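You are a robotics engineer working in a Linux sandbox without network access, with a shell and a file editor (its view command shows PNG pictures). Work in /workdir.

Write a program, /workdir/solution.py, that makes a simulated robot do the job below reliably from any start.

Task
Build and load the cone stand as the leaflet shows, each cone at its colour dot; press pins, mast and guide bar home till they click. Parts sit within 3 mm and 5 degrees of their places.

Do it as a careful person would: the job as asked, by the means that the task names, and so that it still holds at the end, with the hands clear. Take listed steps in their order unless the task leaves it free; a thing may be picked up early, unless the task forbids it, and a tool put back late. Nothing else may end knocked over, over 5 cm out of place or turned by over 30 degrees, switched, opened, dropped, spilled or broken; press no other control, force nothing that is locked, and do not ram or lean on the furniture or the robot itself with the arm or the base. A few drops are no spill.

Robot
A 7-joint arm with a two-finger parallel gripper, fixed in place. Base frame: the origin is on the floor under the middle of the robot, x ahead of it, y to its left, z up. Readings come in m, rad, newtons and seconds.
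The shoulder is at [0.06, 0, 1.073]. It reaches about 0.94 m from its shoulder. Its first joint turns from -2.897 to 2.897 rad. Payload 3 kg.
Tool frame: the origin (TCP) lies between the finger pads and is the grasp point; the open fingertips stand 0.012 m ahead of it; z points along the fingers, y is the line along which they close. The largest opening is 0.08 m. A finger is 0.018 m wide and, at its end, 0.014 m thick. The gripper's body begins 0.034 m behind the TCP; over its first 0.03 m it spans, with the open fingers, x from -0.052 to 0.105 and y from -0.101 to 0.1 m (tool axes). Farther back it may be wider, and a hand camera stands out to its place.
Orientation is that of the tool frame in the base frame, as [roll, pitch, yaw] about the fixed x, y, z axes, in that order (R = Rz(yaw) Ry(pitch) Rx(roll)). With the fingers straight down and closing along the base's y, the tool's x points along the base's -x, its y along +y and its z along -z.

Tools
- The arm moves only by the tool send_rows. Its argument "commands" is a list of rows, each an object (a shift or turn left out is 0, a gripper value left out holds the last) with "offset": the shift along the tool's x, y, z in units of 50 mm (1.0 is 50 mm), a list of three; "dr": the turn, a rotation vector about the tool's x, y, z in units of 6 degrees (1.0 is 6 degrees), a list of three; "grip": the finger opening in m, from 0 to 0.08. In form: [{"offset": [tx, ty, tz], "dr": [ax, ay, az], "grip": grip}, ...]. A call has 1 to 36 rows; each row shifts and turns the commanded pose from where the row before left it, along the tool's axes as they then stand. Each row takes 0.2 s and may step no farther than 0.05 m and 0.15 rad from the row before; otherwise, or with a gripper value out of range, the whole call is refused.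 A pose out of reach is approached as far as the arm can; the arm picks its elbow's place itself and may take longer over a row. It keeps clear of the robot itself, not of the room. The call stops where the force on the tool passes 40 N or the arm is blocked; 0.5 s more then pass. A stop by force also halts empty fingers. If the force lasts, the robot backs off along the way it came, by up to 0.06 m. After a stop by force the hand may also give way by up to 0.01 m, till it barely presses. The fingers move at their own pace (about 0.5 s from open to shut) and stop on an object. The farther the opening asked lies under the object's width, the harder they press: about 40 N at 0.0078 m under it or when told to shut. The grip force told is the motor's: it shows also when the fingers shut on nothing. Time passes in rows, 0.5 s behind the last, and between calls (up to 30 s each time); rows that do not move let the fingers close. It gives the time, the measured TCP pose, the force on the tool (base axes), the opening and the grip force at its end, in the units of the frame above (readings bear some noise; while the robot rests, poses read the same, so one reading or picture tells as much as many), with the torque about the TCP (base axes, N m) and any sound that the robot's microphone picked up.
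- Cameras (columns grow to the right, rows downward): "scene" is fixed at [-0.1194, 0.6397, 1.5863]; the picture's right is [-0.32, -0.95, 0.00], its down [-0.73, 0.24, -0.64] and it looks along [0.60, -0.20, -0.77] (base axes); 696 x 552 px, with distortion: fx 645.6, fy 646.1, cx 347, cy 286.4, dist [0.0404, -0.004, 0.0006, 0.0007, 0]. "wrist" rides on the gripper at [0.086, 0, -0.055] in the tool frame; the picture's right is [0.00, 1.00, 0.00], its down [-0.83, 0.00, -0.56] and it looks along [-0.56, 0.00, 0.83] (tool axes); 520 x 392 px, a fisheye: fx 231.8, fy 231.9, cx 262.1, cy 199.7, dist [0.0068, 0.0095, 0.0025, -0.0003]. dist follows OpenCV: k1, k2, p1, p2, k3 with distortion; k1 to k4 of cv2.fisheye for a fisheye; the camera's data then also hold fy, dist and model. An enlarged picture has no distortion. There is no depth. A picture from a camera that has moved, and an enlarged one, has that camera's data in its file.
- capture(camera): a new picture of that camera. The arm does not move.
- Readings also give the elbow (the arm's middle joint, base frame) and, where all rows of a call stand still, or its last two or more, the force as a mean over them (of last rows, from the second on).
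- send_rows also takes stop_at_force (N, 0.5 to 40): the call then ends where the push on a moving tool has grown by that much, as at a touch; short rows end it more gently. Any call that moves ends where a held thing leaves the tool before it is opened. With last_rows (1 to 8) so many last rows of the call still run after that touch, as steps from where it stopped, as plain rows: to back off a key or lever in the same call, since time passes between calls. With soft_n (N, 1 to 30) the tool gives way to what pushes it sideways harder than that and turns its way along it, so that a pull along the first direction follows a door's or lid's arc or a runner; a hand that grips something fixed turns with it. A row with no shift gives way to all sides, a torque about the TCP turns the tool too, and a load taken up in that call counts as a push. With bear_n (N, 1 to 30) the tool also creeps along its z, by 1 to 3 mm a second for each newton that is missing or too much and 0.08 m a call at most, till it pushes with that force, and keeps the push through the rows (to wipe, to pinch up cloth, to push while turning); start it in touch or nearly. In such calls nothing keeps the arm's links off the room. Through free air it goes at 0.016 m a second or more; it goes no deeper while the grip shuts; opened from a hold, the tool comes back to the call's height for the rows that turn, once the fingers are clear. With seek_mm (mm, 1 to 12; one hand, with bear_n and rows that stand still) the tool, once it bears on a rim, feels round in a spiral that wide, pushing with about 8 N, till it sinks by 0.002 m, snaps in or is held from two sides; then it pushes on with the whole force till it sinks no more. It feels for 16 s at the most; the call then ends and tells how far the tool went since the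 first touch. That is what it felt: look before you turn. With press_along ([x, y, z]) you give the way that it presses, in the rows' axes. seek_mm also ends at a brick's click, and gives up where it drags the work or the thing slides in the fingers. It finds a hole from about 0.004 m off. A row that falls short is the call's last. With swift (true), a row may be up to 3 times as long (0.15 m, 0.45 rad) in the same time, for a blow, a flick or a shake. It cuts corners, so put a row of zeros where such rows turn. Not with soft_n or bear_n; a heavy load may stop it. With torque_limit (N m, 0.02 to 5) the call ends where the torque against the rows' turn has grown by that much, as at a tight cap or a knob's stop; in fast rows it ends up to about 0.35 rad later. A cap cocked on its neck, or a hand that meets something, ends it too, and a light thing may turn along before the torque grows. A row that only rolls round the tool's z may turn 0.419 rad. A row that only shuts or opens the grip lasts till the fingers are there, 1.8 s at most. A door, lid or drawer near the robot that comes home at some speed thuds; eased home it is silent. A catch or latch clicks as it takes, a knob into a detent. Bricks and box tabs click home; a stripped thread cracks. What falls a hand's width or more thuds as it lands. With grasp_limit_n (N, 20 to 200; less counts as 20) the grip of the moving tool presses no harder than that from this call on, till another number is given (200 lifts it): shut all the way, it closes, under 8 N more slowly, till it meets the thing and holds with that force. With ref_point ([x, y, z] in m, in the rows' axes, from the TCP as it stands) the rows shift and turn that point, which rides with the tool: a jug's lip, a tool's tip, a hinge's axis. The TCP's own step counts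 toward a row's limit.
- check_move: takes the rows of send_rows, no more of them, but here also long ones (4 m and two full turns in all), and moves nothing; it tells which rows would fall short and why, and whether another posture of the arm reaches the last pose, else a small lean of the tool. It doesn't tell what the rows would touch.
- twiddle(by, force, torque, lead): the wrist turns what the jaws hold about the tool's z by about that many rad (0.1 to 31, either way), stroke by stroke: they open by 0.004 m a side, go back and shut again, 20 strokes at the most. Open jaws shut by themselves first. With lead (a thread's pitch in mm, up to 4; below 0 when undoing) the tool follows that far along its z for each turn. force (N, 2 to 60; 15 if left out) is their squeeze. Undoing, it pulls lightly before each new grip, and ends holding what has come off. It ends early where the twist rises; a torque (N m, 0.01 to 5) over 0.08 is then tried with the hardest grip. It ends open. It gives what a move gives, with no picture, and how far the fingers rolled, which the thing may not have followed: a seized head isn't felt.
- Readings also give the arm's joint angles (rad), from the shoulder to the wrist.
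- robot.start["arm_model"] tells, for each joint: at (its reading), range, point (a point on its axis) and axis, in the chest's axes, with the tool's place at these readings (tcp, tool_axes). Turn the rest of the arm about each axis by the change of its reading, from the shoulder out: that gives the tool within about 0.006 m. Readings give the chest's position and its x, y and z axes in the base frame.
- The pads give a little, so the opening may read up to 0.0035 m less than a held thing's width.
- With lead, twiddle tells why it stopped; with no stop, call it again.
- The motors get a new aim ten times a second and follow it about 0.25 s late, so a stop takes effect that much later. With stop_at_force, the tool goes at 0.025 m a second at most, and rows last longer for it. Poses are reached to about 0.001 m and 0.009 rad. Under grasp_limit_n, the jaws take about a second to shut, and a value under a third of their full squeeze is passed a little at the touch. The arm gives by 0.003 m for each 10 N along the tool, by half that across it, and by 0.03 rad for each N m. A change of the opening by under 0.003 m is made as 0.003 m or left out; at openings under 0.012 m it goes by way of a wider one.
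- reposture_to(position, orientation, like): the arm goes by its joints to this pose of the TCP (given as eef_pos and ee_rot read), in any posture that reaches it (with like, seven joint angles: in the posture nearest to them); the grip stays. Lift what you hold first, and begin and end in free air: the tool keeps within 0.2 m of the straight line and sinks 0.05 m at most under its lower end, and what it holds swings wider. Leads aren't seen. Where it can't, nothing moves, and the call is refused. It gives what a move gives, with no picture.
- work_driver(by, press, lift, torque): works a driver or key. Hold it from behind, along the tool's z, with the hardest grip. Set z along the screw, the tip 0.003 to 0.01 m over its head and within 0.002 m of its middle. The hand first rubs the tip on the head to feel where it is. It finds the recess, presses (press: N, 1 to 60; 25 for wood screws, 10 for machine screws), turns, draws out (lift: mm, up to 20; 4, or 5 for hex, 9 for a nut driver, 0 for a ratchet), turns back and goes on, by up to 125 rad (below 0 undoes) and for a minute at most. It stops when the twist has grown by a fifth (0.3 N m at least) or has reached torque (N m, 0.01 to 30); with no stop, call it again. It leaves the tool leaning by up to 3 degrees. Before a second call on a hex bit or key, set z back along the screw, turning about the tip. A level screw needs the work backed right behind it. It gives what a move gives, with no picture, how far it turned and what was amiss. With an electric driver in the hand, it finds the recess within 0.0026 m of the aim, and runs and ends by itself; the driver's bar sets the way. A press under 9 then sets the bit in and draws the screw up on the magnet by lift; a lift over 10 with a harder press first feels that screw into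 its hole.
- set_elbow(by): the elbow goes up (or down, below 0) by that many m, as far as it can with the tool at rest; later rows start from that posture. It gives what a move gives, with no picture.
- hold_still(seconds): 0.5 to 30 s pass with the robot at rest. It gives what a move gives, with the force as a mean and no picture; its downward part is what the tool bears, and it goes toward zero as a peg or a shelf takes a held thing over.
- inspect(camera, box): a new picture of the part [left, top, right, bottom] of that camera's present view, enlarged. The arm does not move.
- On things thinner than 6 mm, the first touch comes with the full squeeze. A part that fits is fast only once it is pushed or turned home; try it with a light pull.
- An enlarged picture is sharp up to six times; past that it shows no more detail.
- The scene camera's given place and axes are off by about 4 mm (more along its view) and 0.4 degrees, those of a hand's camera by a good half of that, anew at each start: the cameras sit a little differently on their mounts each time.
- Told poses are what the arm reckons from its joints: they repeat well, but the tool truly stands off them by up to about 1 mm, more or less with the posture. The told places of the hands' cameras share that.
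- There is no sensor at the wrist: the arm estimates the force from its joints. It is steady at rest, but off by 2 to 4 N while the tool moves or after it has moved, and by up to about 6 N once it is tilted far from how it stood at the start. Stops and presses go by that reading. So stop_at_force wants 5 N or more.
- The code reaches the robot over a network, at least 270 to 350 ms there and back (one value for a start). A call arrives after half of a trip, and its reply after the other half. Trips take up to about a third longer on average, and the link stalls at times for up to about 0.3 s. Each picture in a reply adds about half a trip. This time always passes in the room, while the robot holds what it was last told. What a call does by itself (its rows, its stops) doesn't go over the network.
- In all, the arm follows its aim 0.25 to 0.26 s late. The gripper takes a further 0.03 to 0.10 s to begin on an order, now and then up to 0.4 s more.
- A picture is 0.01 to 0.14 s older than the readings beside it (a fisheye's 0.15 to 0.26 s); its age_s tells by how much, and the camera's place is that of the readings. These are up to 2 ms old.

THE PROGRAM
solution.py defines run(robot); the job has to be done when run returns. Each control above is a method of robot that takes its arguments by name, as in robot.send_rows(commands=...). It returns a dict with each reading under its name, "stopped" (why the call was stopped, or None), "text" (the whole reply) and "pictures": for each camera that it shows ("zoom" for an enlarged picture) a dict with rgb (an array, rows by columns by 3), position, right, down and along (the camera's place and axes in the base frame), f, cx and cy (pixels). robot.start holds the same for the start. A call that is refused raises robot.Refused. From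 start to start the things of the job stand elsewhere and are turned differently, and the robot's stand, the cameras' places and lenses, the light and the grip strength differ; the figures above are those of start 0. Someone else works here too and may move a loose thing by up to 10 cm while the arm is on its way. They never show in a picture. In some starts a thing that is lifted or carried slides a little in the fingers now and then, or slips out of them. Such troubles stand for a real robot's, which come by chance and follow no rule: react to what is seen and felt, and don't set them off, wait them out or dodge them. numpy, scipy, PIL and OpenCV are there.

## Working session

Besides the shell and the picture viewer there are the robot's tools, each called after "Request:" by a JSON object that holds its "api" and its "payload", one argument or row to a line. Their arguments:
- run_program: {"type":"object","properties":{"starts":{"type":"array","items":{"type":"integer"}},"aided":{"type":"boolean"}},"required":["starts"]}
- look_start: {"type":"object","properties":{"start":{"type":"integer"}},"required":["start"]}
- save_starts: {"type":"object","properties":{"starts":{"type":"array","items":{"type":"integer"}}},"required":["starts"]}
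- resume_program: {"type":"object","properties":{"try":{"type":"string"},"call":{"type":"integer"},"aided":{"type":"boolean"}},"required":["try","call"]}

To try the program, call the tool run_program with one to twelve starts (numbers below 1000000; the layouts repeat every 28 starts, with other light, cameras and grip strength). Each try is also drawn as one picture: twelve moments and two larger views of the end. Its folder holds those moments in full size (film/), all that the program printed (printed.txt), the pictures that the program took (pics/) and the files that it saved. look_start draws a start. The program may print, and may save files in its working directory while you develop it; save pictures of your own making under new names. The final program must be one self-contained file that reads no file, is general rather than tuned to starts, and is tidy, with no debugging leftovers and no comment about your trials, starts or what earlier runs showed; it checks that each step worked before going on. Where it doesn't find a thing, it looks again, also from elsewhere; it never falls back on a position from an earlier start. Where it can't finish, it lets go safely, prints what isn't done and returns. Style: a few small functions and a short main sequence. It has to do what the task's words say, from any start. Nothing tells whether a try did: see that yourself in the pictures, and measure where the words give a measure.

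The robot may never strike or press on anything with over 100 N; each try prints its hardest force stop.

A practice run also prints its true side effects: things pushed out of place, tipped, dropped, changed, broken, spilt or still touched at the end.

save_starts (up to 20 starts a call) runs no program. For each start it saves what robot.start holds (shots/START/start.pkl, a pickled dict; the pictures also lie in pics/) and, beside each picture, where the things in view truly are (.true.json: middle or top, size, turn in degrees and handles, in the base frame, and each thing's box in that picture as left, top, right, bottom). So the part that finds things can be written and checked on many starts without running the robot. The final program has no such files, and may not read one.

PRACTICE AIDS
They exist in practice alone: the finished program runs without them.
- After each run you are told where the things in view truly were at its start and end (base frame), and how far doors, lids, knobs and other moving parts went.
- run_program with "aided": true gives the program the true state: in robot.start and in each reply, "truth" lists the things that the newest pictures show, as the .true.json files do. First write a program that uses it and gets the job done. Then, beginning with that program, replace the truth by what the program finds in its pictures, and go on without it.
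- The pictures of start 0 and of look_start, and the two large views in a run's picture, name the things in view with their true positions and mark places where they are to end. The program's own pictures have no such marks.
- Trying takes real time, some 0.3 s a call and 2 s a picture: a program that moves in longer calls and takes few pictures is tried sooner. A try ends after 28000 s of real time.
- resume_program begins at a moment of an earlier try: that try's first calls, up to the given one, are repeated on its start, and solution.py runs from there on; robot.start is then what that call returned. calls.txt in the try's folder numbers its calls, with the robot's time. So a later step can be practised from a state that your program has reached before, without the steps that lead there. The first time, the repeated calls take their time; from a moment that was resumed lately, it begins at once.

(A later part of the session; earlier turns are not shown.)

```bash
cd /workdir; cat src/10_head.py src/20_shapes.py src/25_kit.py src/50_arm.py
```

```text
"""Build and load the overlock cone stand: pins, felt pads, holders, cones, mast, guide bar.

Parts are found with the wrist camera by fitting their outlines, measured again in the hand,
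set down by feel and checked by sight.  Lengths are in metres and angles in radians.
"""
import itertools
from collections import namedtuple
from contextlib import suppress
from dataclasses import dataclass

import cv2
import numpy as np
from scipy import ndimage
from scipy.optimize import least_squares
from scipy.spatial import cKDTree
from scipy.spatial.transform import Rotation

MM = 0.001
DEG = np.pi / 180
X, Y, Z = np.eye(3)


class Trouble(Exception):
    """A step did not work."""


# ---------------------------------------------------------------- geometry

def unit(v):
    return v / np.maximum(np.linalg.norm(v, axis=-1, keepdims=True), 1e-12)


def turn(vector):
    return cv2.Rodrigues(np.asarray(vector, float))[0]


def angle(a, b):
    return np.arccos(np.clip(unit(a) @ unit(b), -1, 1))


def swing(a, b):
    """The shortest rotation that takes direction a to direction b."""
    return turn(unit(np.cross(a, b)) * angle(a, b))


def heading(axis):
    """Axes with this z and a level y."""
    return turn(Z * np.arctan2(axis[1], axis[0])) @ turn(Y * angle(axis, Z))


def grid(*ranges):
    return np.array(list(itertools.product(*ranges)), float)


class Pose:
    """A place p and axes R; pose @ pose chains them and pose(points) maps points."""

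    def __init__(self, p, R=np.eye(3)):
        self.p, self.R = np.array(p, float), np.array(R, float)

    def __matmul__(self, other):
        return Pose(self(other.p), self.R @ other.R)

    def __call__(self, points):
        return np.asarray(points) @ self.R.T + self.p

    @property
    def inv(self):
        return Pose(-self.p @ self.R, self.R.T)

    @property
    def axis(self):
        return self.R[:, 2]

    def shifted(self, by):
        return Pose(self.p + by, self.R)

    def nudged(self, step):
        """Shifted by step[:3] and turned by step[3:], in its own axes."""
        return self @ Pose(step[:3], turn(step[3:]))


# ---------------------------------------------------------------- shapes

Shape = namedtuple("Shape", "skin at along face_a face_b convex sharp")
ROUND = np.array([(np.cos(a), np.sin(a)) for a in np.arange(48) * 7.5 * DEG])


def oblong(width, depth, chamfer=0):
    x, y = width / 2, depth / 2
    half = np.array([(x, y - chamfer), (x - chamfer, y), (chamfer - x, y), (-x, y - chamfer)])
    return np.r_[half, -half][::1 if chamfer else 2]


def dotted(start, end, pitch):
    count = max(int(np.ceil(np.linalg.norm(end - start, axis=-1).max() / pitch)), 1)
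    return np.linspace(start, end, 2 * count + 1)[1::2]


def solid(section, profile, pose=Pose((0, 0, 0)), pitch=2 * MM):
    """Points on the skin and the edges of a cross-section swept along a profile of (scale, height) in mm.

    The profile runs up the outside.  Its first and last entries only tell how the faces go on.
    """
    rings = np.array([np.c_[section * s, np.full(len(section), z)] for s, z in profile]) * MM
    after = np.roll(rings, -1, 1)
    faces = unit(np.cross(after[:-1] - rings[1:], after[1:] - rings[:-1]))
    found = []

    def add(start, end, a, b, convex):
        found.extend((at, unit(end - start), a, b, convex, a @ b < 0.8) for at in dotted(start, end, pitch))

    for i, j in itertools.product(range(1, len(rings) - 1), range(len(section))):
        below, above = faces[i - 1, j], faces[i, j]
        add(rings[i, j], after[i, j], below, above, (rings[i + 1, j] - rings[i, j]) @ below < 0)
        if i < len(rings) - 2 and profile[i + 1][1] > profile[i][1]:
            add(rings[i, j], rings[i + 1, j], faces[i, j - 1], above, True)
    loops = dotted(rings, after, pitch).swapaxes(0, 1)
    skin = np.concatenate([dotted(a, b, pitch).reshape(-1, 3) for a, b in zip(loops, loops[1:])])
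    skin = skin[np.unique(np.round(2 * skin / pitch), axis=0, return_index=True)[1]]
    at, along, a, b, convex, sharp = map(np.array, zip(*found))
    return Shape(pose(skin), pose(at), along @ pose.R.T, a @ pose.R.T, b @ pose.R.T, convex, sharp)


def joined(*solids):
    return Shape(*map(np.concatenate, zip(*solids)))


def block(x, y, z, pitch=4):
    """Points on the faces of a box that spans the given ranges in mm."""
    points = grid(*(np.linspace(a, b, int(np.ceil((b - a) / pitch)) + 1) for a, b in (x, y, z)))
    return points[(points == points.min(0)).any(1) | (points == points.max(0)).any(1)] * MM


# ---------------------------------------------------------------- the kit

# The base's frame has its origin in the middle of its top, x along the row of holes and y toward the mast.
# A part's own frame has its origin under its foot and z along its axis.
BOARD, TABLE = -22 * MM, -32 * MM
HOLES = grid([-117, -39, 39, 117], [0], [0]) * MM
DOTS = HOLES - 34.5 * MM * Y
SOCKET = np.array([0, 58, 0]) * MM
RACK = grid([-135, -85, -35, 15], [-101], [-21.5]) * MM
PEGS = grid([235, 327], [39, 129], [-15]) * MM
STAND = np.array([165, 129, -22]) * MM
FIXTURES = np.r_[block((-392, 392), (-152, 172), (-23, -22), 2), block((-156, 156), (-41, 41), (-1, 0), 2),
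                 block((-20, 20), (41, 74), (9, 10), 2), block((-152, 32), (-113, -89), (-11, -10), 2),
                 block((152, 178), (116, 142), (1, 2), 2), block((-113, -101), (122, 146), (-5, -4), 2),
                 block((41, 53), (122, 146), (-5, -4), 2),
                 *(peg + block((-4, 4), (-4, 4), (7, 8), 2) for peg in PEGS)]

PIN_SHAPE = solid(ROUND, [(0, 0), (3, 0), (4, 1.3), (4, 82.7), (2.4, 85), (0, 85)])
PAD_SHAPE, SQUASHED_PAD = (solid(ROUND * (1, squash), [(4.5, 1), (5.5, 0), (28, 0), (28, 8), (5.5, 8), (4.5, 7)])
                           for squash in (1, 0.865))
HOLDER_SHAPE = joined(solid(ROUND, [(4.4, 1), (4.4, 0), (18, 0), (18, 6), (12.5, 40), (12.4, 40.5)]),
                      solid(ROUND, [(10.5, 39), (10.5, 40), (4.4, 40), (4.4, 39)]))
CONE_SHAPE = solid(ROUND, [(0, 0), (26.3, 0), (26.3, 6), (27.6, 16.8), (21.3, 91), (12.2, 101.5), (11.5, 110),
                           (8.4, 110), (8.4, 100)])
MAST_SHAPE = solid(oblong(12, 8, 1), [(0, 0), (0.8, 0), (1, 1), (1, 209), (0.8, 210), (0, 210)])
BAR_SHAPE = joined(solid(oblong(12, 5), [(0, -130), (1, -130), (1, 130), (0, 130)],
                         Pose(Z * 21.6 * MM, np.c_[Y, Z, X]), 5 * MM),
                   solid(oblong(19.4, 15.4), [(0, 0), (1, 0), (1, 17), (1, 18)], pitch=MM),
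                   *(solid(ROUND[::3], [(4.4, -0.7), (5.9, -0.7), (5.9, 0.7), (4.4, 0.7)],
                           Pose(hole + Z * 31.7 * MM, np.c_[Z, X, Y])) for hole in HOLES))

# Colours: log red over green, log blue over green and log brightness, each against the board's wood, and tolerances.
COLOURS = {"table": ((-0.21, 0.08, -0.2), (0.09, 0.12, 0.7)), "green": ((-1.0, -0.3, -1.2), (0.55, 0.3, 0.9)),
           "white": ((-0.11, 0.19, 0.2), (0.08, 0.09, 0.22)), "grey": ((-0.11, 0.25, -0.3), (0.08, 0.08, 0.25)),
           "black": ((-0.03, 0.12, -1.8), (0.22, 0.22, 0.9)),
           "purple": ((0.65, 0.8, -0.85), (0.35, 0.38, 0.8)), "yellow": ((0.12, -0.95, -0.6), (0.2, 0.5, 0.8)),
           "teal": ((-0.87, 0.17, -0.75), (0.42, 0.2, 0.8)), "red": ((1.0, 0.14, -1.1), (0.45, 0.22, 0.8))}


@dataclass(eq=False)
class Kind:
    name: str
    shape: Shape
    length: float
    width: float
    opening: float  # of the fingers, to take it
    grips: list  # where it can be held, best first: how far over its foot, and from how many degrees round its axis
    seat: float  # how far over the base its foot ends
    entry: float = 70 * MM  # how far over the base its foot first meets what it goes onto or into
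    slide: float = 0  # how far it may be left to slide down by itself
    sunk: float = 0  # how much of it is hidden where it stands
    squeeze: float = 0  # the opening that holds it
    rolls: tuple = (0,)  # how far it lets the closing fingers rock it, in degrees
    round: bool = True
    thin: bool = False
    clicks: bool = False
    reversible: bool = False
    colour: str = None
    clear: float = 0.6  # how well its outline fits a close picture
    held: Shape = None  # its shape in the fingers, if they squash it

    @property
    def spins(self):
        """The turns round its axis that leave it as it was."""
        count = 24 if self.round else 2
        return [Pose((0, 0, 0), turn(Z * 2 * np.pi * i / count)) for i in range(count)]

    @property
    def long_way(self):
        return np.eye(3)[np.ptp(self.shape.skin, axis=0).argmax()]


ROCKING = (0, 10, -10, 20, -20)
PIN = Kind("pin", PIN_SHAPE, 0.085, 0.008, 0.024, [(0.075, 0), (0.045, 0), (0.012, 0)], -0.015, entry=0, sunk=0.018,
           thin=True, clicks=True, clear=0.7)
PAD = Kind("felt pad", PAD_SHAPE, 0.008, 0.056, 0.08, [(0.009, 0)], 0, slide=0.045, squeeze=0.047, reversible=True,
           colour="grey", held=SQUASHED_PAD)
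HOLDER = Kind("holder", HOLDER_SHAPE, 0.04, 0.033, 0.057, [(0.028, 0), (0.012, 0)], 0.008, slide=0.035, rolls=ROCKING,
              colour="black")
CONES = [Kind(colour + " cone", CONE_SHAPE, 0.11, 0.046, 0.07, [(0.083, 0), (0.055, 0)], 0.008, slide=0.003,
              colour=colour) for colour in ("purple", "yellow", "teal", "red")]
MAST = Kind("mast", MAST_SHAPE, 0.21, 0.012, 0.03, grid((0.198, 0.15, 0.11), (0, 90)), -0.016, entry=0.01, sunk=0.036,
            round=False, thin=True, clicks=True, reversible=True, clear=0.48)
BAR = Kind("guide bar", BAR_SHAPE, 0.026, 0.015, 0.039, [(0.021, 0), (0.003, 90)], 0.178, entry=0.194, rolls=ROCKING,
           round=False, thin=True, clicks=True, colour="white", clear=0.34)


@dataclass(eq=False)
class Part:
    kind: Kind
    pose: Pose

    @property
    def middle(self):
        return self.pose(Z * self.kind.length / 2)

    @property
    def upright(self):
        return self.pose.axis[2] > 0.95

    @property
    def lying(self):
        return abs(self.pose.axis[2]) < 0.7

    @property
    def flipped(self):
        return Part(self.kind, self.pose @ Pose(Z * self.kind.length, turn(X * np.pi)))

    @property
    def ends(self):
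        """The part and, if either end may go first, the part turned over."""
        return [self, self.flipped][:1 + self.kind.reversible]

    @property
    def skin(self):
        return self.pose(self.kind.shape.skin)

    @property
    def core(self):
        """Points on a line through the part, the long way."""
        skin, way = self.skin, self.pose.R @ self.kind.long_way
        return skin.mean(0) + np.outer(np.linspace(-0.45, 0.45, 31), way) * np.ptp(skin @ way)

    def sits_at(self, target):
        return self.kind is target.kind and np.linalg.norm(self.middle - target.middle) < 2.6 * MM and any(
            angle(end.pose.axis, target.pose.axis) < 4 * DEG for end in self.ends)


# ---------------------------------------------------------------- the arm

LENS = Pose((0.086, 0, -0.055), np.c_[Y, turn(Y * -34.2 * DEG) @ -X, turn(Y * -34.2 * DEG) @ Z])
PALM = block((-21, 21), (-102, 102), (-100, -34), 6)
HAND = np.r_[PALM, block((-32, 32), (-102, 102), (-100, -60), 8), block((-52, -31), (-18, 18), (-85, -47), 6),
             block((75, 107), (-14, 14), (-80, -47), 6), block((30, 80), (-6, 6), (-100, -66), 6),
             block((-46, 46), (-65, 90), (-160, -100), 10), block((-48, 48), (-48, 48), (-270, -160), 12)]
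FINGER = np.r_[block((-9.5, 9.5), (0, 14), (-8, 12), 4), block((-10.5, 10.5), (0, 26), (-36, -8), 4)]
BALL = unit(block((-1, 1), (-1, 1), (-1, 1), 0.3))


def fingers(opening):
    return [(FINGER + Y * opening / 2) * (1, side, 1) for side in (1, -1)]


def facing(yaw, tilt=0.0):
    """Tool axes with the fingers down, the camera looking toward `yaw` and the tips swung that way by `tilt`."""
    return turn(Z * yaw) @ turn(Y * (np.pi - tilt))


def yaw_of(R):
    return np.arctan2(-R[0, 1], R[1, 1])


def wrapped(a):
    return (a + np.pi) % (2 * np.pi) - np.pi


class Joints:
    """The arm's joints: they tell in advance which poses it reaches, and where its wrist then is."""

    def __init__(self, start):
        model = start["arm_model"]
        chest = Pose(start["chest position"], np.transpose(start["chest axes"]))
        self.at, (self.low, self.high) = np.array(model["at"]), np.transpose(model["range"]) + [[0.1], [-0.1]]
        self.low[3] = 0.75  # the elbow keeps a little bend
        self.points, self.axes = chest(model["point"]), np.array(model["axis"]) @ chest.R.T
        self.tool = chest @ Pose(model["tcp"], np.transpose(model["tool_axes"]))

    def bearing(self, pose):
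        return np.arctan2(*(pose.p - self.points[0])[1::-1])

    def twist(self, pose):
        """Roughly the last joint's angle at a pose."""
        middle = (self.low[6] + self.high[6]) / 2
        return middle + wrapped(self.bearing(pose) - yaw_of(pose.R) - middle)

    def forward(self, q):
        R, p, points, axes = np.tile(np.eye(3), (len(q), 1, 1)), np.zeros((len(q), 3)), [], []
        for j in range(7):
            axes.append(R @ self.axes[j])
            points.append(R @ self.points[j] + p)
            step = Rotation.from_rotvec(axes[j] * (q[:, j:j + 1] - self.at[j])).as_matrix()
            R, p = step @ R, np.einsum("nij,nj->ni", step, p - points[j]) + points[j]
        return R @ self.tool.p + p, R @ self.tool.R, np.stack(points, 1), np.stack(axes, 1)

    def solve(self, poses):
        """For each pose: whether it is reached, the joint angles, and points on the wrist."""
        goal_p, goal_R = np.array([pose.p for pose in poses]), np.array([pose.R for pose in poses])
        q = np.array([(self.bearing(pose), 0.3, 0, 1.8, 0, 1.0, self.twist(pose)) for pose in poses])
        for _ in range(20):
            p, R, points, axes = self.forward(q)
            miss = np.c_[goal_p - p, 0.3 * Rotation.from_matrix(goal_R @ R.swapaxes(1, 2)).as_rotvec()]
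            J = np.concatenate([np.cross(axes, p[:, None] - points), 0.3 * axes], 2)
            step = (J @ np.linalg.solve(J.swapaxes(1, 2) @ J + 2e-4 * np.eye(6), miss[..., None]))[..., 0]
            q = np.clip(q + step / np.maximum(np.abs(step).max(1, keepdims=True) / 0.4, 1), self.low, self.high)
        wrist = [points[:, 5, None] + axes[:, 5, None] * side + 0.055 * BALL for side in (-0.06, 0, 0.06)]
        return np.linalg.norm(miss, axis=1) < 1.5 * MM, q, np.concatenate(wrist, 1)

    def line(self, a, b, step=0.04):
        """Poses that ease from a to b in a straight line, turning the way that the last joint allows."""
        spin = wrapped(self.bearing(b) - self.bearing(a)) - self.twist(b) + self.twist(a)
        lean = Rotation.from_matrix(a.R.T @ turn(-Z * spin) @ b.R).as_rotvec()
        rows = max(np.linalg.norm(b.p - a.p), 0.3 * (abs(spin) + np.linalg.norm(lean))) / step
        pace = np.ones(max(int(np.ceil(rows)), 1) + (rows > 1.5))
        if len(pace) > 2:
            pace[[0, -1]] = 0.5
        return [Pose(a.p + (b.p - a.p) * t, turn(Z * spin * t) @ a.R @ turn(lean * t))
                for t in np.cumsum(pace) / pace.sum()]


def as_rows(path):
    steps = [a.inv @ b for a, b in zip(path, path[1:])]
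    return [{"offset": (s.p / 0.05).tolist(), "dr": (Rotation.from_matrix(s.R).as_rotvec() / (6 * DEG)).tolist()}
            for s in steps]


class Arm:
    """Moves the tool and takes pictures.  `pose` is where the tool was last sent, as the wrist camera tells it."""

    def __init__(self, robot):
        self.robot, self.reading, self.joints = robot, robot.start, Joints(robot.start)
        self.fisheye, self.mount = View(robot.start["pictures"]["wrist"]), np.zeros(6)
        self.offset, self.clicked = Pose((0, 0, 0)), False
        self.pose = self.measured

    @property
    def reckoned(self):
        return Pose(self.reading["eef_pos"], Rotation.from_euler("xyz", self.reading["ee_rot"]).as_matrix())

    @property
    def measured(self):
        return self.offset @ self.reckoned

    @property
    def opening(self):
        return self.reading["gripper_width"]

    def follow(self, path, grip=None, **options):
        """Run through the poses; False if something stopped the tool on the way."""
        for first in range(0, len(path), 36):
            part = path[first:first + 36]
            rows = as_rows([self.pose, *part])
            if grip is not None:
                rows[0]["grip"] = float(grip)
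            self.reading = self.robot.send_rows(commands=rows, **options)
            self.clicked |= "snap" in str(self.reading.get("heard"))
            if self.reading["stopped"] or any("out of reach" in key for key in self.reading):
                self.pose = self.measured
                return False
            self.pose = part[-1]
        return True

    def go(self, *stops, **options):
        """Move in straight lines from stop to stop, and come to rest at each."""
        legs = zip((self.pose, *stops), stops)
        return self.follow([pose for a, b in legs for pose in [*self.joints.line(a, b), b]], **options)

    def ease(self, *stops, **options):
        """Like `go`, but making up for how far the tool now stands off."""
        self.pose = self.measured
        return self.go(*stops, **options)

    def settle(self, pose):
        """Go to a pose as exactly as can be."""
        self.go(pose)
        for _ in range(3):
            if np.linalg.norm((self.measured.p - pose.p)[:2]) > 0.35 * MM:
                self.ease(pose)

    def feel(self, way):
        """Bear lightly on a rim and feel round for the hole."""
        self.follow([self.pose] * 2, bear_n=9, seek_mm=3, press_along=(way @ self.pose.R).tolist())
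        self.pose = self.measured

    @property
    def askew(self):
        """Whether the elbow has wandered to one side."""
        return abs(self.reading["joint angles"][2]) > 0.7

    def straighten(self):
        like = self.joints.solve([self.pose])[1][0].tolist()
        self.reading = self.robot.reposture_to(position=self.reading["eef_pos"], orientation=self.reading["ee_rot"], like=like)
        self.pose = self.measured

    def grip(self, opening):
        if not self.follow([self.pose] * 4, grip=opening):
            self.follow([self.pose] * 4, grip=opening)

    def holds(self, kind):
        return self.opening > kind.width / 2 and self.reading["gripper_force"] > 1

    def looks(self, part):
        """An enlarged picture of a part, and of a long part a second one of what lies near its foot."""
        skin = part.skin
        reach = np.linalg.norm(skin - part.pose.p, axis=1)
        return [self.look(points) for points in [skin, skin[reach < 0.055]][:1 + (reach.max() > 0.125)]]

    def look(self, points=None):
        """A wrist picture, enlarged round the points if some are given and in view."""
        low = high = [0, 0]
        if points is not None:
            self.fisheye.pose = (self.pose @ LENS).nudged(self.mount)
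            pixels, size = self.fisheye.pixels(points), self.fisheye.hidden.shape[::-1]
            low, high = np.clip([pixels.min(0) - 12, pixels.max(0) + 12], 0, size).astype(int).tolist()
        if min(np.subtract(high, low)) < 10:
            view = View(self.robot.capture(camera="wrist")["pictures"]["wrist"], self.mount)
        else:
            view = View(self.robot.inspect(camera="wrist", box=low + high)["pictures"]["zoom"], self.mount)
        self.pose = view.told @ LENS.inv
        self.offset = self.pose @ self.reckoned.inv
        for body in [PALM, *fingers(self.opening)]:
            view.hide(self.pose(body))
        return view
```

```bash
cd /workdir; cat src/80_plan.py
```

```text
# ---------------------------------------------------------------- planning

class Relief:
    """The height of all that stands on the table."""
    CELL, CORNER, SIZE = 2 * MM, np.array([-0.7, -0.5]), np.array([700, 550])

    def __init__(self, base, points):
        self.base, self.top, self.widened = base, np.full(self.SIZE, TABLE, "f4"), {}
        self.add(points)

    def add(self, points):
        points = self.base.inv(points)
        np.maximum.at(self.top, self.index(points), points[:, 2])

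    def index(self, points):
        return tuple(np.clip((points[:, :2] - self.CORNER) / self.CELL, 0, self.SIZE - 1).astype(int).T)

    def lift(self, points, margin):
        """How far the points must be raised to be over all that comes within `margin` of them."""
        if margin not in self.widened:
            disc = cv2.getStructuringElement(cv2.MORPH_ELLIPSE, (2 * round(margin / self.CELL) + 1,) * 2)
            self.widened[margin] = cv2.dilate(self.top, disc)
        points = self.base.inv(points)
        return (self.widened[margin][self.index(points)] - points[:, 2]).max()


def hand(opening):
    """Points on the hand, with some room to spare ahead of its body."""
    return np.concatenate([HAND + 2 * MM * Z, *fingers(opening)])


Choice = namedtuple("Choice", "cost pose rise")


def best_pose(joints, relief, poses, body, give):
    """Of the tool poses, raised by at most `give` where need be, the one with most room and the easiest posture."""
    choices = []
    for pose in (pose for pose in poses if pose.axis[2] < -0.45):
        points = pose(body)
        rise = max(relief.lift(points, 4 * MM) + 2 * MM, 0)
        if rise <= give:
            tight = sum(relief.lift(points, margin * MM) > rise - MM for margin in (6, 8, 10))
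            choices.append(Choice(0.4 * tight + rise / (give + MM), pose.shifted(Z * rise), rise))
    if choices:
        reached, q, wrists = joints.solve([choice.pose.shifted(Z * up) for up in (0, 0.1) for choice in choices])
        cramp = np.maximum(0.35 - np.minimum(q - joints.low, joints.high - q), 0).sum(1)
        effort = np.where(reached, 2 * cramp + 0.05 * q[:, 6] ** 2, np.inf).reshape(2, -1).max(0)
        choices = [choice._replace(cost=choice.cost + more) for choice, more, wrist in zip(choices, effort, wrists)
                   if more < np.inf and relief.lift(wrist, 10 * MM) < -10 * MM]
    return min(choices, key=lambda choice: choice.cost, default=Choice(np.inf, None, 0))


def plan_release(joints, relief, load, seat):
    """The tool pose at which to let go of the load, a part in the tool's frame, so that it ends on its seat."""
    poses = [seat.pose @ spin @ load.pose.inv for spin in load.kind.spins]
    return best_pose(joints, relief, poses, hand(load.kind.opening), 14 * MM if seat.lying else load.kind.slide)


Hold = namedtuple("Hold", "cost end tool give")


def holds(part, seat):
    """The ways to hold a part on its way to its seat; the straighter the hand stays, the less they cost."""
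    kind, tilts = part.kind, np.arange(-150, 151, 10) * DEG
    for end, tilt, roll, (height, side) in itertools.product(part.ends, tilts, kind.rolls, kind.grips):
        first, last = (abs(abs(tilt) - angle(one.pose.axis, Z)) for one in (end, seat))
        if max(first, last) < 63 * DEG:
            cost = (first ** 2 + last ** 2) / (35 * DEG) ** 2 + abs(roll) / 8 + 2 * (height != kind.grips[0][0])
            tool = Pose(Z * height, turn(Z * side * DEG) @ facing(0, tilt) @ turn(X * roll * DEG))
            fingertip = 12 * MM * np.cos(first) + 9.5 * MM * np.sin(first)
            yield Hold(cost, end, tool, fingertip - 1.5 * MM if end.lying and (kind.thin or seat.lying) else 6 * MM)


def plan_grasp(joints, relief, part, seat):
    """The tool pose at which to take a part so that it can be set on its seat."""
    kind, best = part.kind, Choice(np.inf, None, 0)
    for hold in sorted(holds(part, seat), key=lambda hold: hold.cost):
        if hold.cost >= best.cost:
            break
        poses = [hold.end.pose @ spin @ hold.tool for spin in kind.spins]
        grasp = best_pose(joints, relief, poses, hand(kind.opening), hold.give)
        if hold.cost + grasp.cost < best.cost:
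            release = plan_release(joints, relief, Part(kind, grasp.pose.inv @ hold.end.pose), seat)
            best = min(best, grasp._replace(cost=hold.cost + grasp.cost + release.cost), key=lambda one: one.cost)
    return best


def plan_push(joints, relief, part, shift):
    """The tool pose from which shut fingers can push a lying part by a shift.  They may all but brush a wall."""
    way, skin, tips = unit(shift), part.skin, np.concatenate(fingers(0))
    tail = skin[skin @ way < (skin @ way).min() + 3 * MM]
    tail = np.r_[tail[:, :2].mean(0), max(tail[:, 2].min(), skin[:, 2].max() - 35 * MM)]
    body = np.r_[HAND, tips - 3.5 * MM * np.sign(tips) * (1, 1, 0)]
    for aside, (tilt, yaw) in itertools.product(np.array([0, 2, -2, 4, -4, 6, -6, 8, -8]) * MM,
                                                grid((0, 10, -10), range(0, 360, 90)) * DEG):
        R = facing(np.arctan2(way[1], way[0]) + yaw, tilt)
        front = tips[tips[:, 2] > 9 * MM - part.kind.width / 2] @ R.T
        pose = Pose(tail + np.cross(Z, way) * aside - way * ((front @ way).max() + 7 * MM) - Z * front[:, 2].min(), R)
        swept = np.concatenate(body + dotted(0 * shift, shift + way * 7 * MM, 6 * MM)[:, None] @ R)
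        choice = best_pose(joints, relief, [pose], np.r_[body, swept], 3 * MM)
        if choice.pose:
            return choice.pose
    return None


def free_spots(relief, kind, lying):
    """Places on the board, the roomiest and nearest first, where a part can be put down and taken up again."""
    rest = Pose((0, 0, 0), turn(Y * np.pi / 2 * lying)) @ Pose(-Z * kind.length / 2)
    skin = rest(kind.shape.skin)
    tool = (rest @ Pose(Z * kind.grips[0][0], facing(0, 50 * DEG * lying))).shifted(Z * 14 * MM * lying)
    body, floor = np.r_[skin, tool(hand(kind.opening))], BOARD - skin[:, 2].min()
    places = sorted(grid(np.arange(-0.36, 0.37, 0.03), np.arange(-0.12, 0.14, 0.03), [floor]), key=np.linalg.norm)
    yaws = (0, 180, 270, 225, 315, 90) if lying else (0,) if kind.round else (0, 90, 45, 135)
    for margin, place, yaw in itertools.product((30, 12), places, yaws):
        spot = Pose(place, turn(Z * yaw * DEG))
        if (np.abs(spot(skin[::20])[:, :2]) < (0.39, 0.15)).all() and relief.lift(relief.base(spot(body)), margin * MM) < MM:
            yield Part(kind, relief.base @ spot @ rest)


def route(joints, relief, start, goal, body, floor):
    """Stops on a way that goes straight up, across over all things and if it can over `floor`, and straight down."""
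    hub = relief.base(-0.06 * Y)
    for floor, detour in itertools.product((floor, TABLE), ([], [Pose(hub, start.R), Pose(hub, goal.R)])):
        level = [Pose(pose.p * (1, 1, 0), pose.R) for pose in (start, *detour, goal)]
        bodies = [pose(body) for a, b in zip(level, level[1:]) for pose in [a, *joints.line(a, b, 0.01)]]
        height = max(start.p[2], goal.p[2], *(relief.lift(points, 14 * MM) + 12 * MM for points in bodies),
                     hub[2] + floor - min(points[:, 2].min() for points in bodies))
        stops = [*(pose.shifted(Z * height) for pose in level), goal]
        if joints.solve([pose for a, b in zip(stops, stops[1:]) for pose in joints.line(a, b)])[0].all():
            return stops
    raise Trouble("the arm has no clear way there")
```

```bash
cd /workdir; cat src/85_bench.py src/90_job.py
```

```text
# ---------------------------------------------------------------- keeping track of the table

# Places over the base from which the whole board is seen: x and y in mm, and the hand's yaw and tilt in degrees.
STATIONS = [(-150, 20, 15, 0), (-280, -90, 65, 0), (-90, -100, 90, 10), (100, -110, 90, 20), (290, -90, 115, 0),
            (150, 20, 200, 0)]
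PERCH = Pose((0, -0.13, 0.3), facing(90 * DEG))
COUNTS = {PIN: 4, PAD: 4, HOLDER: 4, **dict.fromkeys(CONES, 1), MAST: 1, BAR: 1}
HOMES = {PIN: RACK, PAD: PEGS, MAST: [STAND]}


class Bench:
    """Knows where the base, the loose and the fitted parts and the furniture are, and steers the arm among them."""

    def __init__(self, robot):
        self.arm, self.loose, self.fitted, self.furniture = Arm(robot), [], [], np.zeros((0, 3))
        self.base = self.stations = self.posts = self.first_sight = None
        self.jobs = []  # what is still to be fitted, in the leaflet's order: a kind of part and its post
        self.load = self.origin = None  # what the fingers hold, in the tool's frame, and the pose where they took it
        self.suspects = []  # where the part in work may be if something goes wrong

    def relief(self, planned=(), without=()):
        parts = [part.skin for part in (*self.loose, *self.fitted) if part not in without]
        return Relief(self.base, np.concatenate([self.base(FIXTURES), self.furniture, *parts, *(part.skin for part in planned)]))

    def target(self, kind, post):
        """A part as it is to end on a post: on or in one of the holes, or the socket."""
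        return Part(kind, self.posts[post] @ Pose(Z * kind.seat))

    def missing(self, kind):
        return COUNTS[kind] - sum(part.kind is kind for part in self.loose + self.fitted)

    def travel(self, goal, **options):
        """Loads are carried low; the empty hand stays over the height of any loose part."""
        arm, perch = self.arm, self.base @ PERCH
        body, floor = (np.r_[hand(arm.opening), self.load.skin], TABLE) if self.load else (hand(0.08), 0.1)
        for stop in [perch, goal] if arm.askew and not self.load else [goal]:
            if not arm.go(*route(arm.joints, self.relief(), arm.pose, stop, body, floor), **options):
                raise Trouble("the arm was stopped on its way")
            if stop is perch:
                arm.straighten()

    def tour(self):
        for station in self.stations:
            self.travel(station, grip=0.08)
            yield

    def measure(self, guess):
        """Measure the base and the camera's mount from several sides; the wide pictures, or None if it is not there."""
        self.base, sightings, views = guess, [], []
        self.stations = [guess @ Pose(np.array([x, y, 250]) * MM, facing(yaw * DEG, tilt * DEG))
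                         for x, y, yaw, tilt in STATIONS]
        for _ in self.tour():
            views.append(self.arm.look())
            close = self.arm.look(guess(grid((-0.14, 0.14), (-0.05, 0.02), [0])))
            sightings += [(close, found[1]) for found in [find_marks(close, guess.p[2])] if found]
        if len(sightings) < 3:
            return None
        self.base, self.arm.mount, error = measure_base(guess, sightings)
        note("base", self.base.p * 1e3, len(sightings), error * 1e3)
        for view in views:
            view.pose = view.told.nudged(self.arm.mount)
        return views if error < 1.5 * MM else None

    def take_stock(self):
        """Find the base, the furniture and the parts, and list the jobs."""
        views = next(filter(None, map(self.measure, base_guesses(self.arm))), None)
        if not views:
            raise Trouble("the base is not to be found")
        keep("survey", views, self.base)
        volume, ground = Volume(self.base, views), self.relief()
        self.furniture, self.first_sight = volume.furniture(), volume.tints
        self.posts = [self.base @ Pose(place) for place in (*HOLES, SOCKET)]
        self.jobs = [(kind, post) for kinds in ([PIN] * 4, [PAD] * 4, [HOLDER] * 4, volume.cones_by_dots())
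                     for post, kind in enumerate(kinds)] + [(MAST, 4), (BAR, 4)]
        for kind, count in COUNTS.items():
            homes = [Part(kind, self.base @ Pose(home)) for home in HOMES.get(kind, [])]
            guesses = volume.guesses(kind, count + 1) if kind.colour else []
            self.loose += find(homes, guesses, views, ground)[:count]
        note("stock", *map(tell, self.loose))
        if any(map(self.missing, COUNTS)):
            self.search()

    def search(self):
        """Look over the table again, and then closely at each place where a missing part may be."""
        views = [self.arm.look() for _ in self.tour()]
        keep("survey", views, self.base, self.loose, self.fitted, self.suspects)
        guesses = self.suspects + [part for part in self.loose if part not in self.suspects
                                   and not convincing(*refit(part, views, (1.5, 1), (1, 1), 0.4 * MM))]
        self.loose = [part for part in self.loose if part not in guesses]
        for view, part in itertools.product(views, self.loose + self.fitted):
            view.hide(part.skin)
        volume = Volume(self.base, views, self.first_sight)
        for kind in filter(self.missing, COUNTS):
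            count = self.missing(kind) + 2
            guesses += volume.rods(kind, count) if kind.thin else volume.guesses(kind, count, (0, BOARD, TABLE))
        close = zip(*[[self.arm.look(guess.skin) for guess in guesses] for _ in self.tour()])
        close = list(close)
        keep("close", guesses, close)
        found = [recognise(guess, views, 30, 0.8 * guess.kind.clear) for guess, views in zip(guesses, close)]
        found = [(part, quality * self.credit(part, volume)) for part, quality in found]
        note("found", *[f"\n      {tell(guess)} -> {tell(part)} {quality:.2f}" for guess, (part, quality) in zip(guesses, found)])
        for part, quality in sorted(found, key=lambda one: -one[1]):
            known = any(same_place(part, other) for other in self.loose + self.fitted)
            if quality > 0.3 * part.kind.clear and self.missing(part.kind) and not known:
                self.loose.append(levelled(part, self.base))

    def credit(self, part, volume):
        """Straight edges can pass for a thin part, so one that has fallen over has to be new and to rest on something."""
        if not part.kind.thin or abs(part.pose.axis[2]) > 0.995:
            return 1
        buried = Relief(self.base, self.base(FIXTURES)).lift(part.core[15:16], 0) > 2 * MM
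        return 1.2 * volume.newness(part) * (not buried and self.relief().lift(part.core, 0) > -part.kind.width - MM)


# ---------------------------------------------------------------- handling one part

TOUCH = 8  # newtons


def squared(load):
    """A part in the tool's frame as the closing fingers leave it: midway between them and square to them."""
    axis, height = unit(load.pose.axis * (1, 0, 1)), load.pose.inv.p[2]
    squares = [Pose(load.pose(Z * height) * (1, 0, 1), np.c_[np.cross(Y, axis), Y, axis] @ turn(Z * spin * DEG))
               for spin in ([0] if load.kind.round else range(0, 360, 90))]
    return Part(load.kind, max(squares, key=lambda one: np.trace(one.R.T @ load.pose.R)) @ Pose(-Z * height))


def pick(bench, part, grasp):
    """Look again at the part from close by and take it; False if it proves to lie the other way round."""
    arm, kind = bench.arm, part.kind
    note("PICK", tell(part), f"cost {grasp.cost:.2f} rise {grasp.rise * 1e3:.0f}", round(yaw_of((bench.base.inv @ grasp.pose).R) / DEG), round(angle(grasp.pose.axis, -Z) / DEG))
    above = part.skin[:, 2].max() + 20 * MM - grasp.pose(np.concatenate(fingers(kind.opening)))[:, 2].min()
    bench.travel(grasp.pose.shifted(Z * above), grip=kind.opening)
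    views = arm.looks(part)
    seen, quality = refit(part, views, (3, 0.7), (1.5, 2), tries=6)
    note("pick", f"q {quality:.2f}", bench.base.inv.R @ (seen.middle - part.middle) * 1e3, angle(seen.pose.axis, part.pose.axis) / DEG)
    keep("pick", views, part, seen)
    if quality < 0.2:
        raise Trouble("it is no longer where it was")
    if kind is PIN and not part.upright and refit(seen.flipped, views, (3, 0.7), (1.5, 2), tries=6)[1] > quality + 0.02:
        note("FLIP")
        part.pose = levelled(seen.flipped, bench.base).pose
        return False
    goal = (grasp.pose.shifted(seen.middle - part.middle) if kind.round and part.upright
            else seen.pose @ part.pose.inv @ grasp.pose)
    arm.go(Pose((*goal.p[:2], arm.pose.p[2]), goal.R))
    arm.go(goal.shifted(-Z * 3 * MM * (kind.thin and grasp.rise > 8 * MM)), stop_at_force=TOUCH)
    if arm.measured.p[2] > goal.p[2] + 2.5 * MM:
        raise Trouble("the fingers met something")
    arm.grip(kind.squeeze)
    tool = arm.measured
    note("grip", arm.opening, arm.reading["gripper_force"], (tool.p - goal.p) * 1e3)
    if not arm.holds(kind):
        raise Trouble("the fingers shut on nothing")
    end = min(seen.ends, key=lambda one: np.linalg.norm(one.pose(Z * kind.grips[0][0]) - tool.p))
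    bench.loose.remove(part)
    bench.load, bench.origin = squared(Part(kind, tool.inv @ end.pose)), tool
    return True


def in_hand(arm, load):
    """The load as pictures show it in the fingers, where it may have slid or turned."""
    kind, sway, pivot = load.kind, 6 if load.kind.round else 2.5, Pose(load.pose(Z * load.pose.inv.p[2]))
    if not arm.holds(kind):
        raise Trouble("it has slipped from the fingers")

    def near(pose, views, tries):
        shifts = (0.1 if kind.held else 1.5, 0.5, 3)  # the size of what is squashed does not tell how far off it is
        turns = (1.5, sway, 0) if kind.round else (0.3, sway, 0.5)
        frame = arm.pose @ Pose(pivot.p, turn(Y * np.arctan(load.pose.axis[0] / load.pose.axis[2]) * bool(kind.held)))
        return fit(kind.held or kind.shape, pose, views, frame, shifts, turns, tries=tries)

    views = arm.looks(Part(kind, arm.pose @ load.pose))
    pose, quality = near(arm.pose @ load.pose, views, 12)
    q0 = quality
    if quality < 0.8 * kind.clear:
        slips = [arm.pose @ pivot.nudged(slip) @ pivot.inv @ load.pose
                 for slip in grid([0], [0], np.arange(-5, 11, 5) * MM, [0], np.arange(-60, 61, 2 * sway) * DEG, [0])]
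        wide = [arm.look(np.concatenate([slip(kind.shape.at[::20]) for slip in slips]))]
        rough = max((near(slip, wide, 0) for slip in slips), key=lambda one: one[1])[0]
        views = arm.looks(Part(kind, rough))
        pose, quality = max((pose, quality), near(rough, views, 12), key=lambda one: one[1])
    new = Part(kind, arm.pose.inv @ pose)
    note("hand", f"q {q0:.2f} {quality:.2f}", (new.pose(Z * load.pose.inv.p[2]) - load.pose(Z * load.pose.inv.p[2])) * 1e3, (new.pose.p - load.pose.p) * 1e3, Rotation.from_matrix(new.pose.R @ load.pose.R.T).as_rotvec() / DEG, arm.opening, arm.reading["gripper_force"])
    keep("hand", views, Part(kind, arm.pose @ load.pose), Part(kind, pose))
    if quality < 0.2:
        raise Trouble("it is not to be seen in the fingers")
    return new


def hover(bench, seat, height):
    """Carry the load to some height over its seat and see how it sits in the fingers; the plan to release it."""
    for _ in range(3):
        planned, release = bench.load, plan_release(bench.arm.joints, bench.relief(), bench.load, seat)
        if release.pose is None:
            raise Trouble("there is no room to set it down")
        bench.travel(release.pose.shifted(seat.pose.axis * height * seat.upright + Z * (20 * MM - release.rise * bool(height))))
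        bench.load = in_hand(bench.arm, planned)
        if angle(planned.pose.axis, bench.load.pose.axis) < 6 * DEG:
            return release
    raise Trouble("it keeps turning in the fingers")


def aligned(tool, load, target):
    """The tool pose, turned as little as can be, that brings the load to the target."""
    now = tool @ load.pose
    R = swing(now.axis, target.pose.axis) @ now.R
    if not load.kind.round:
        R = max((target.pose.R @ spin.R for spin in load.kind.spins), key=lambda other: np.trace(other.T @ R))
    return Pose(target.pose.p, R) @ load.pose.inv


def insert(bench, target):
    """Line the load up over the target by sight and lower it with a light touch; the tool's pose once it is home."""
    arm, kind, up = bench.arm, target.kind, target.pose.axis
    entry = kind.entry - kind.seat
    for _ in range(3):
        rise = hover(bench, target, entry).rise
        seated, arm.clicked = aligned(arm.pose, bench.load, target), False
        arm.settle(seated.shifted(up * (entry + 8 * MM)))
        arm.ease(seated.shifted(up * (rise or -2 * MM)), stop_at_force=TOUCH)
        if kind is not PAD and abs(arm.measured.p[2] - seated.p[2] - entry) < 3 * MM:
            arm.feel(-up)
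            note("seek", arm.reading["stopped"])
        note("down", f"{(arm.measured.p[2] - seated.p[2]) * 1e3:.1f} of {rise * 1e3:.1f}", (bench.base.inv.R @ (arm.measured(bench.load.pose.p) - target.pose.p))[:2] * 1e3, arm.reading["ft_force"], arm.clicked, round(yaw_of((bench.base.inv @ seated).R) / DEG), round(angle(seated.axis, -Z) / DEG))
        if arm.measured.p[2] - seated.p[2] < kind.slide + 12 * MM:
            return seated
    raise Trouble("it does not go in")


def press(arm, seated):
    """Push down harder and harder, making up for how the arm bends, till it clicks."""
    for _ in range(9):
        if arm.clicked:
            break
        straight = Pose((*seated.p[:2], arm.measured.p[2]), seated.R)
        arm.go((straight @ arm.measured.inv @ arm.pose).shifted(-Z * 3 * MM))
        note("press", (arm.measured.p - seated.p) * 1e3, arm.reading["ft_force"], arm.clicked)
    arm.go(Pose((*seated.p[:2], arm.measured.p[2]), seated.R))


def let_go(bench):
    """Open the fingers and lift them clear; from under the guide bar they are drawn back first."""
    arm, kind = bench.arm, bench.load.kind
    arm.grip(max(kind.opening, arm.opening + 0.01))
    bench.load = None
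    back = arm.pose.shifted(-arm.pose.axis * 0.03 * (kind is BAR))
    arm.go(back, Pose((*back.p[:2], arm.pose.p[2] + 0.06), back.R))


def check(bench, target):
    """See where the part that was just let go at the target has come to rest."""
    view = bench.arm.look(target.skin)
    seen, quality = refit(target, [view], (2, 1), (2, 2), tries=6)
    note("check", f"q {quality:.2f}", bench.base.inv.R @ (seen.pose.p - target.pose.p) * 1e3, bench.base.inv.R @ seen.pose.axis / DEG)
    keep("check", [view], target, seen)
    if quality < 0.2:
        raise Trouble("it is not where it was put")
    bench.loose.append(seen)
    bench.suspects = [seen]
    return seen


def fit_part(bench, part, grasp, target):
    """Take a part to its target.  One that is held by the very fingertips is left to be pressed with a new grip."""
    bench.suspects = [part, target]
    if not pick(bench, part, grasp):
        return
    seated = insert(bench, target)
    pressed = part.kind.clicks and np.linalg.norm(bench.load.pose.inv.p[:2]) < 6 * MM
    if pressed:
        press(bench.arm, seated)
    let_go(bench)
    if not check(bench, target).sits_at(target) and (bench.arm.clicked or not part.kind.clicks):
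        raise Trouble("it does not sit right")


def move_part(bench, part, grasp, spot):
    """Take a part to a free spot and lower it till it touches."""
    arm = bench.arm
    bench.suspects = [part, spot]
    if not pick(bench, part, grasp):
        return
    hover(bench, spot, 0)
    arm.go(aligned(arm.pose, bench.load, spot).shifted(Z * (20 * MM + 14 * MM * spot.lying)))
    arm.go(aligned(arm.pose, bench.load, spot).shifted(-Z * 5 * MM), stop_at_force=TOUCH)
    let_go(bench)
    check(bench, spot)
    bench.loose[-1] = levelled(bench.loose[-1], bench.base)


def put_back(bench):
    """If the fingers still hold something, lower it where it was taken and let go."""
    arm = bench.arm
    if bench.load and arm.holds(bench.load.kind):
        with suppress(Trouble):
            bench.travel(bench.origin.shifted(Z * 35 * MM))
        arm.go(Pose((*arm.pose.p[:2], bench.origin.p[2]), arm.pose.R), stop_at_force=TOUCH)
        let_go(bench)
    bench.load = None


# ---------------------------------------------------------------- making room

def onward(bench, part, place):
    """The grasp that would take a loose part from some place to its target, once that is due."""
    due = [kind for kind, _ in bench.jobs].index(part.kind)
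    *earlier, target = [bench.target(*job) for job in bench.jobs[:due + 1]]
    return plan_grasp(bench.arm.joints, bench.relief([*earlier, place], without=[part]), place, target)


def within_reach(bench, part, without):
    """A grasp that would lift a part from where it is if some others were gone."""
    return plan_grasp(bench.arm.joints, bench.relief([part], without), part, part).pose


def set_aside(bench, part, keep_clear=np.zeros((0, 3))):
    """Move a part to a free spot from which it can go on, standing if that can be done."""
    room = bench.relief([bench.target(*job) for job in bench.jobs if job[0] is not BAR], without=[part])
    room.add(keep_clear)
    for lying in [False] * (not part.kind.sunk) + [True] * (part.kind not in (PAD, BAR)):
        for spot in itertools.islice(free_spots(room, part.kind, lying), 12 if lying else 5):
            grasp = plan_grasp(bench.arm.joints, bench.relief(), part, spot)
            if grasp.pose and onward(bench, part, spot).cost < (8 if lying else 2):
                move_part(bench, part, grasp, spot)
                return True
    return False


def push(bench, part, start, shift):
    """Push a part along with shut fingers, and see where it went."""
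    arm, bench.suspects = bench.arm, [part, Part(part.kind, part.pose.shifted(shift))]
    note("PUSH", tell(part), bench.base.inv.R @ shift * 1e3, (bench.base.inv @ start).p * 1e3, round(yaw_of((bench.base.inv @ start).R) / DEG), round(angle(start.axis, -Z) / DEG))
    bench.travel(start.shifted(Z * 0.04), grip=0)
    arm.look(part.skin)
    arm.settle(start.shifted(Z * 0.04))
    if arm.go(start, stop_at_force=TOUCH):
        arm.go(start.shifted(shift + unit(shift) * 7 * MM), stop_at_force=TOUCH)
    note("pushed", (bench.base.inv @ arm.measured).p * 1e3, arm.reading["stopped"])
    arm.go(arm.pose.shifted(Z * 0.03 - unit(shift) * 4 * MM))
    bench.search()


def shove(bench, part):
    """Push a part that lies too near a wall or a post lengthwise to where the fingers get round it."""
    relief, along = bench.relief(without=[part]), unit((part.core[-1] - part.core[0]) * (1, 1, 0))
    ways = [sign * way for way in (bench.base.R[:, 0], along) if abs(way @ along) > 0.75 for sign in (1, -1)]
    for distance, way in itertools.product(np.arange(0.04, 0.3, 0.02), ways):
        moved, core = Part(part.kind, part.pose.shifted(way * distance)), part.core[3:-3]
        clear = relief.lift(np.concatenate(dotted(core, core + way * distance, 3 * MM)), 0) < 0
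        level = abs(relief.lift(moved.middle[None], 0) - relief.lift(part.middle[None], 0)) < 2 * MM
        if clear and level and within_reach(bench, moved, [part]):
            start = plan_push(bench.arm.joints, relief, part, way * distance)
            if start:
                push(bench, part, start, way * distance)
                return True
    return False


def unblock(bench, part):
    """Set aside the loose part that keeps the hand from this one."""
    others = sorted(bench.loose, key=lambda other: np.linalg.norm(other.middle - part.middle))[1:8]
    for count, other in enumerate(others, 1):
        grasp = within_reach(bench, part, others[:count])
        if grasp:
            return set_aside(bench, other, grasp(hand(part.kind.opening)))
    return False


def make_way(bench, parts):
    """Help on one of some parts that cannot go straight to their targets."""
    stuck = [part for part in parts if not within_reach(bench, part, [])]
    if not (any(set_aside(bench, part) for part in parts if part not in stuck)
            or any(shove(bench, part) for part in stuck if not part.upright) or any(unblock(bench, part) for part in stuck)):
        bench.suspects = parts
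        raise Trouble("it is not in sight and within reach")


# ---------------------------------------------------------------- the job

def book(bench, jobs):
    """Strike a job from the list if its part sits at its place and, where it has to, has clicked."""
    for part, (kind, post) in itertools.product(bench.loose, jobs):
        if part.sits_at(bench.target(kind, post)) and (bench.arm.clicked or not kind.clicks):
            bench.loose.remove(part)
            bench.fitted.append(part)
            bench.jobs.remove((kind, post))
            bench.arm.clicked = False
            if kind.sunk:
                bench.posts[post] = max(part.ends, key=lambda end: end.pose.axis[2]).pose @ Pose(-Z * kind.seat)
            return True
    return False


def install(bench, jobs):
    """Work on the handiest of some jobs.  A part that has fallen on the base would be in the way, so it goes first."""
    targets, relief = [bench.target(*job) for job in jobs], bench.relief()
    parts = [part for part in bench.loose if part.kind in dict(jobs)]
    parts = [part for part in parts if (np.abs(bench.base.inv(part.core)[:, :2]) < (0.15, 0.03)).all(1).any()] or parts
    plans = [(part, plan_grasp(bench.arm.joints, relief, part, target), target) for part in parts
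             for target in [min((one for one in targets if one.kind is part.kind), key=lambda one: not same_place(part, one))]]
    part, grasp, target = min(plans, key=lambda plan: plan[1].cost, default=(None, Choice(np.inf, None, 0), None))
    if grasp.pose:
        fit_part(bench, part, grasp, target)
    else:
        make_way(bench, parts)


def advance(bench):
    """Take one step; True if a job is done.  The cones and the mast would shut the guide bar in, so it is freed first."""
    jobs = [job for job in bench.jobs if job[0].shape is bench.jobs[0][0].shape]
    if book(bench, jobs):
        return True
    bars = [part for part in bench.loose if part.kind is BAR]
    if len(jobs) == 4 and jobs[0][0] in CONES and any(onward(bench, bar, bar).cost > 2.5 for bar in bars):
        make_way(bench, bars)
    else:
        install(bench, jobs)
    return False


def do_next_job(bench):
    """Keep at it till one more part is fitted.  After any trouble the hand is emptied and the table searched."""
    troubles, upset = [], False
    for _ in range(20):
        try:
            if upset:
                put_back(bench)
                bench.search()
            upset = False
            if advance(bench):
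                return
        except Trouble as trouble:
            note("TROUBLE", trouble)
            troubles, upset = [*troubles, str(trouble)], True
            if len(troubles) > 7 or troubles.count(str(trouble)) > 3:
                break
    raise Trouble(f"{bench.jobs[0][0].name}: " + "; ".join(dict.fromkeys(troubles or ["it does not go home"])))


def run(robot):
    bench = Bench(robot)
    try:
        bench.take_stock()
        while bench.jobs:
            do_next_job(bench)
        bench.travel(bench.base @ PERCH)
        print("The stand is built and loaded.")
    except Trouble as trouble:
        put_back(bench)
        print(f"Stopped ({trouble}). Not fitted:", ", ".join(kind.name for kind, _ in bench.jobs) or "see above")
```

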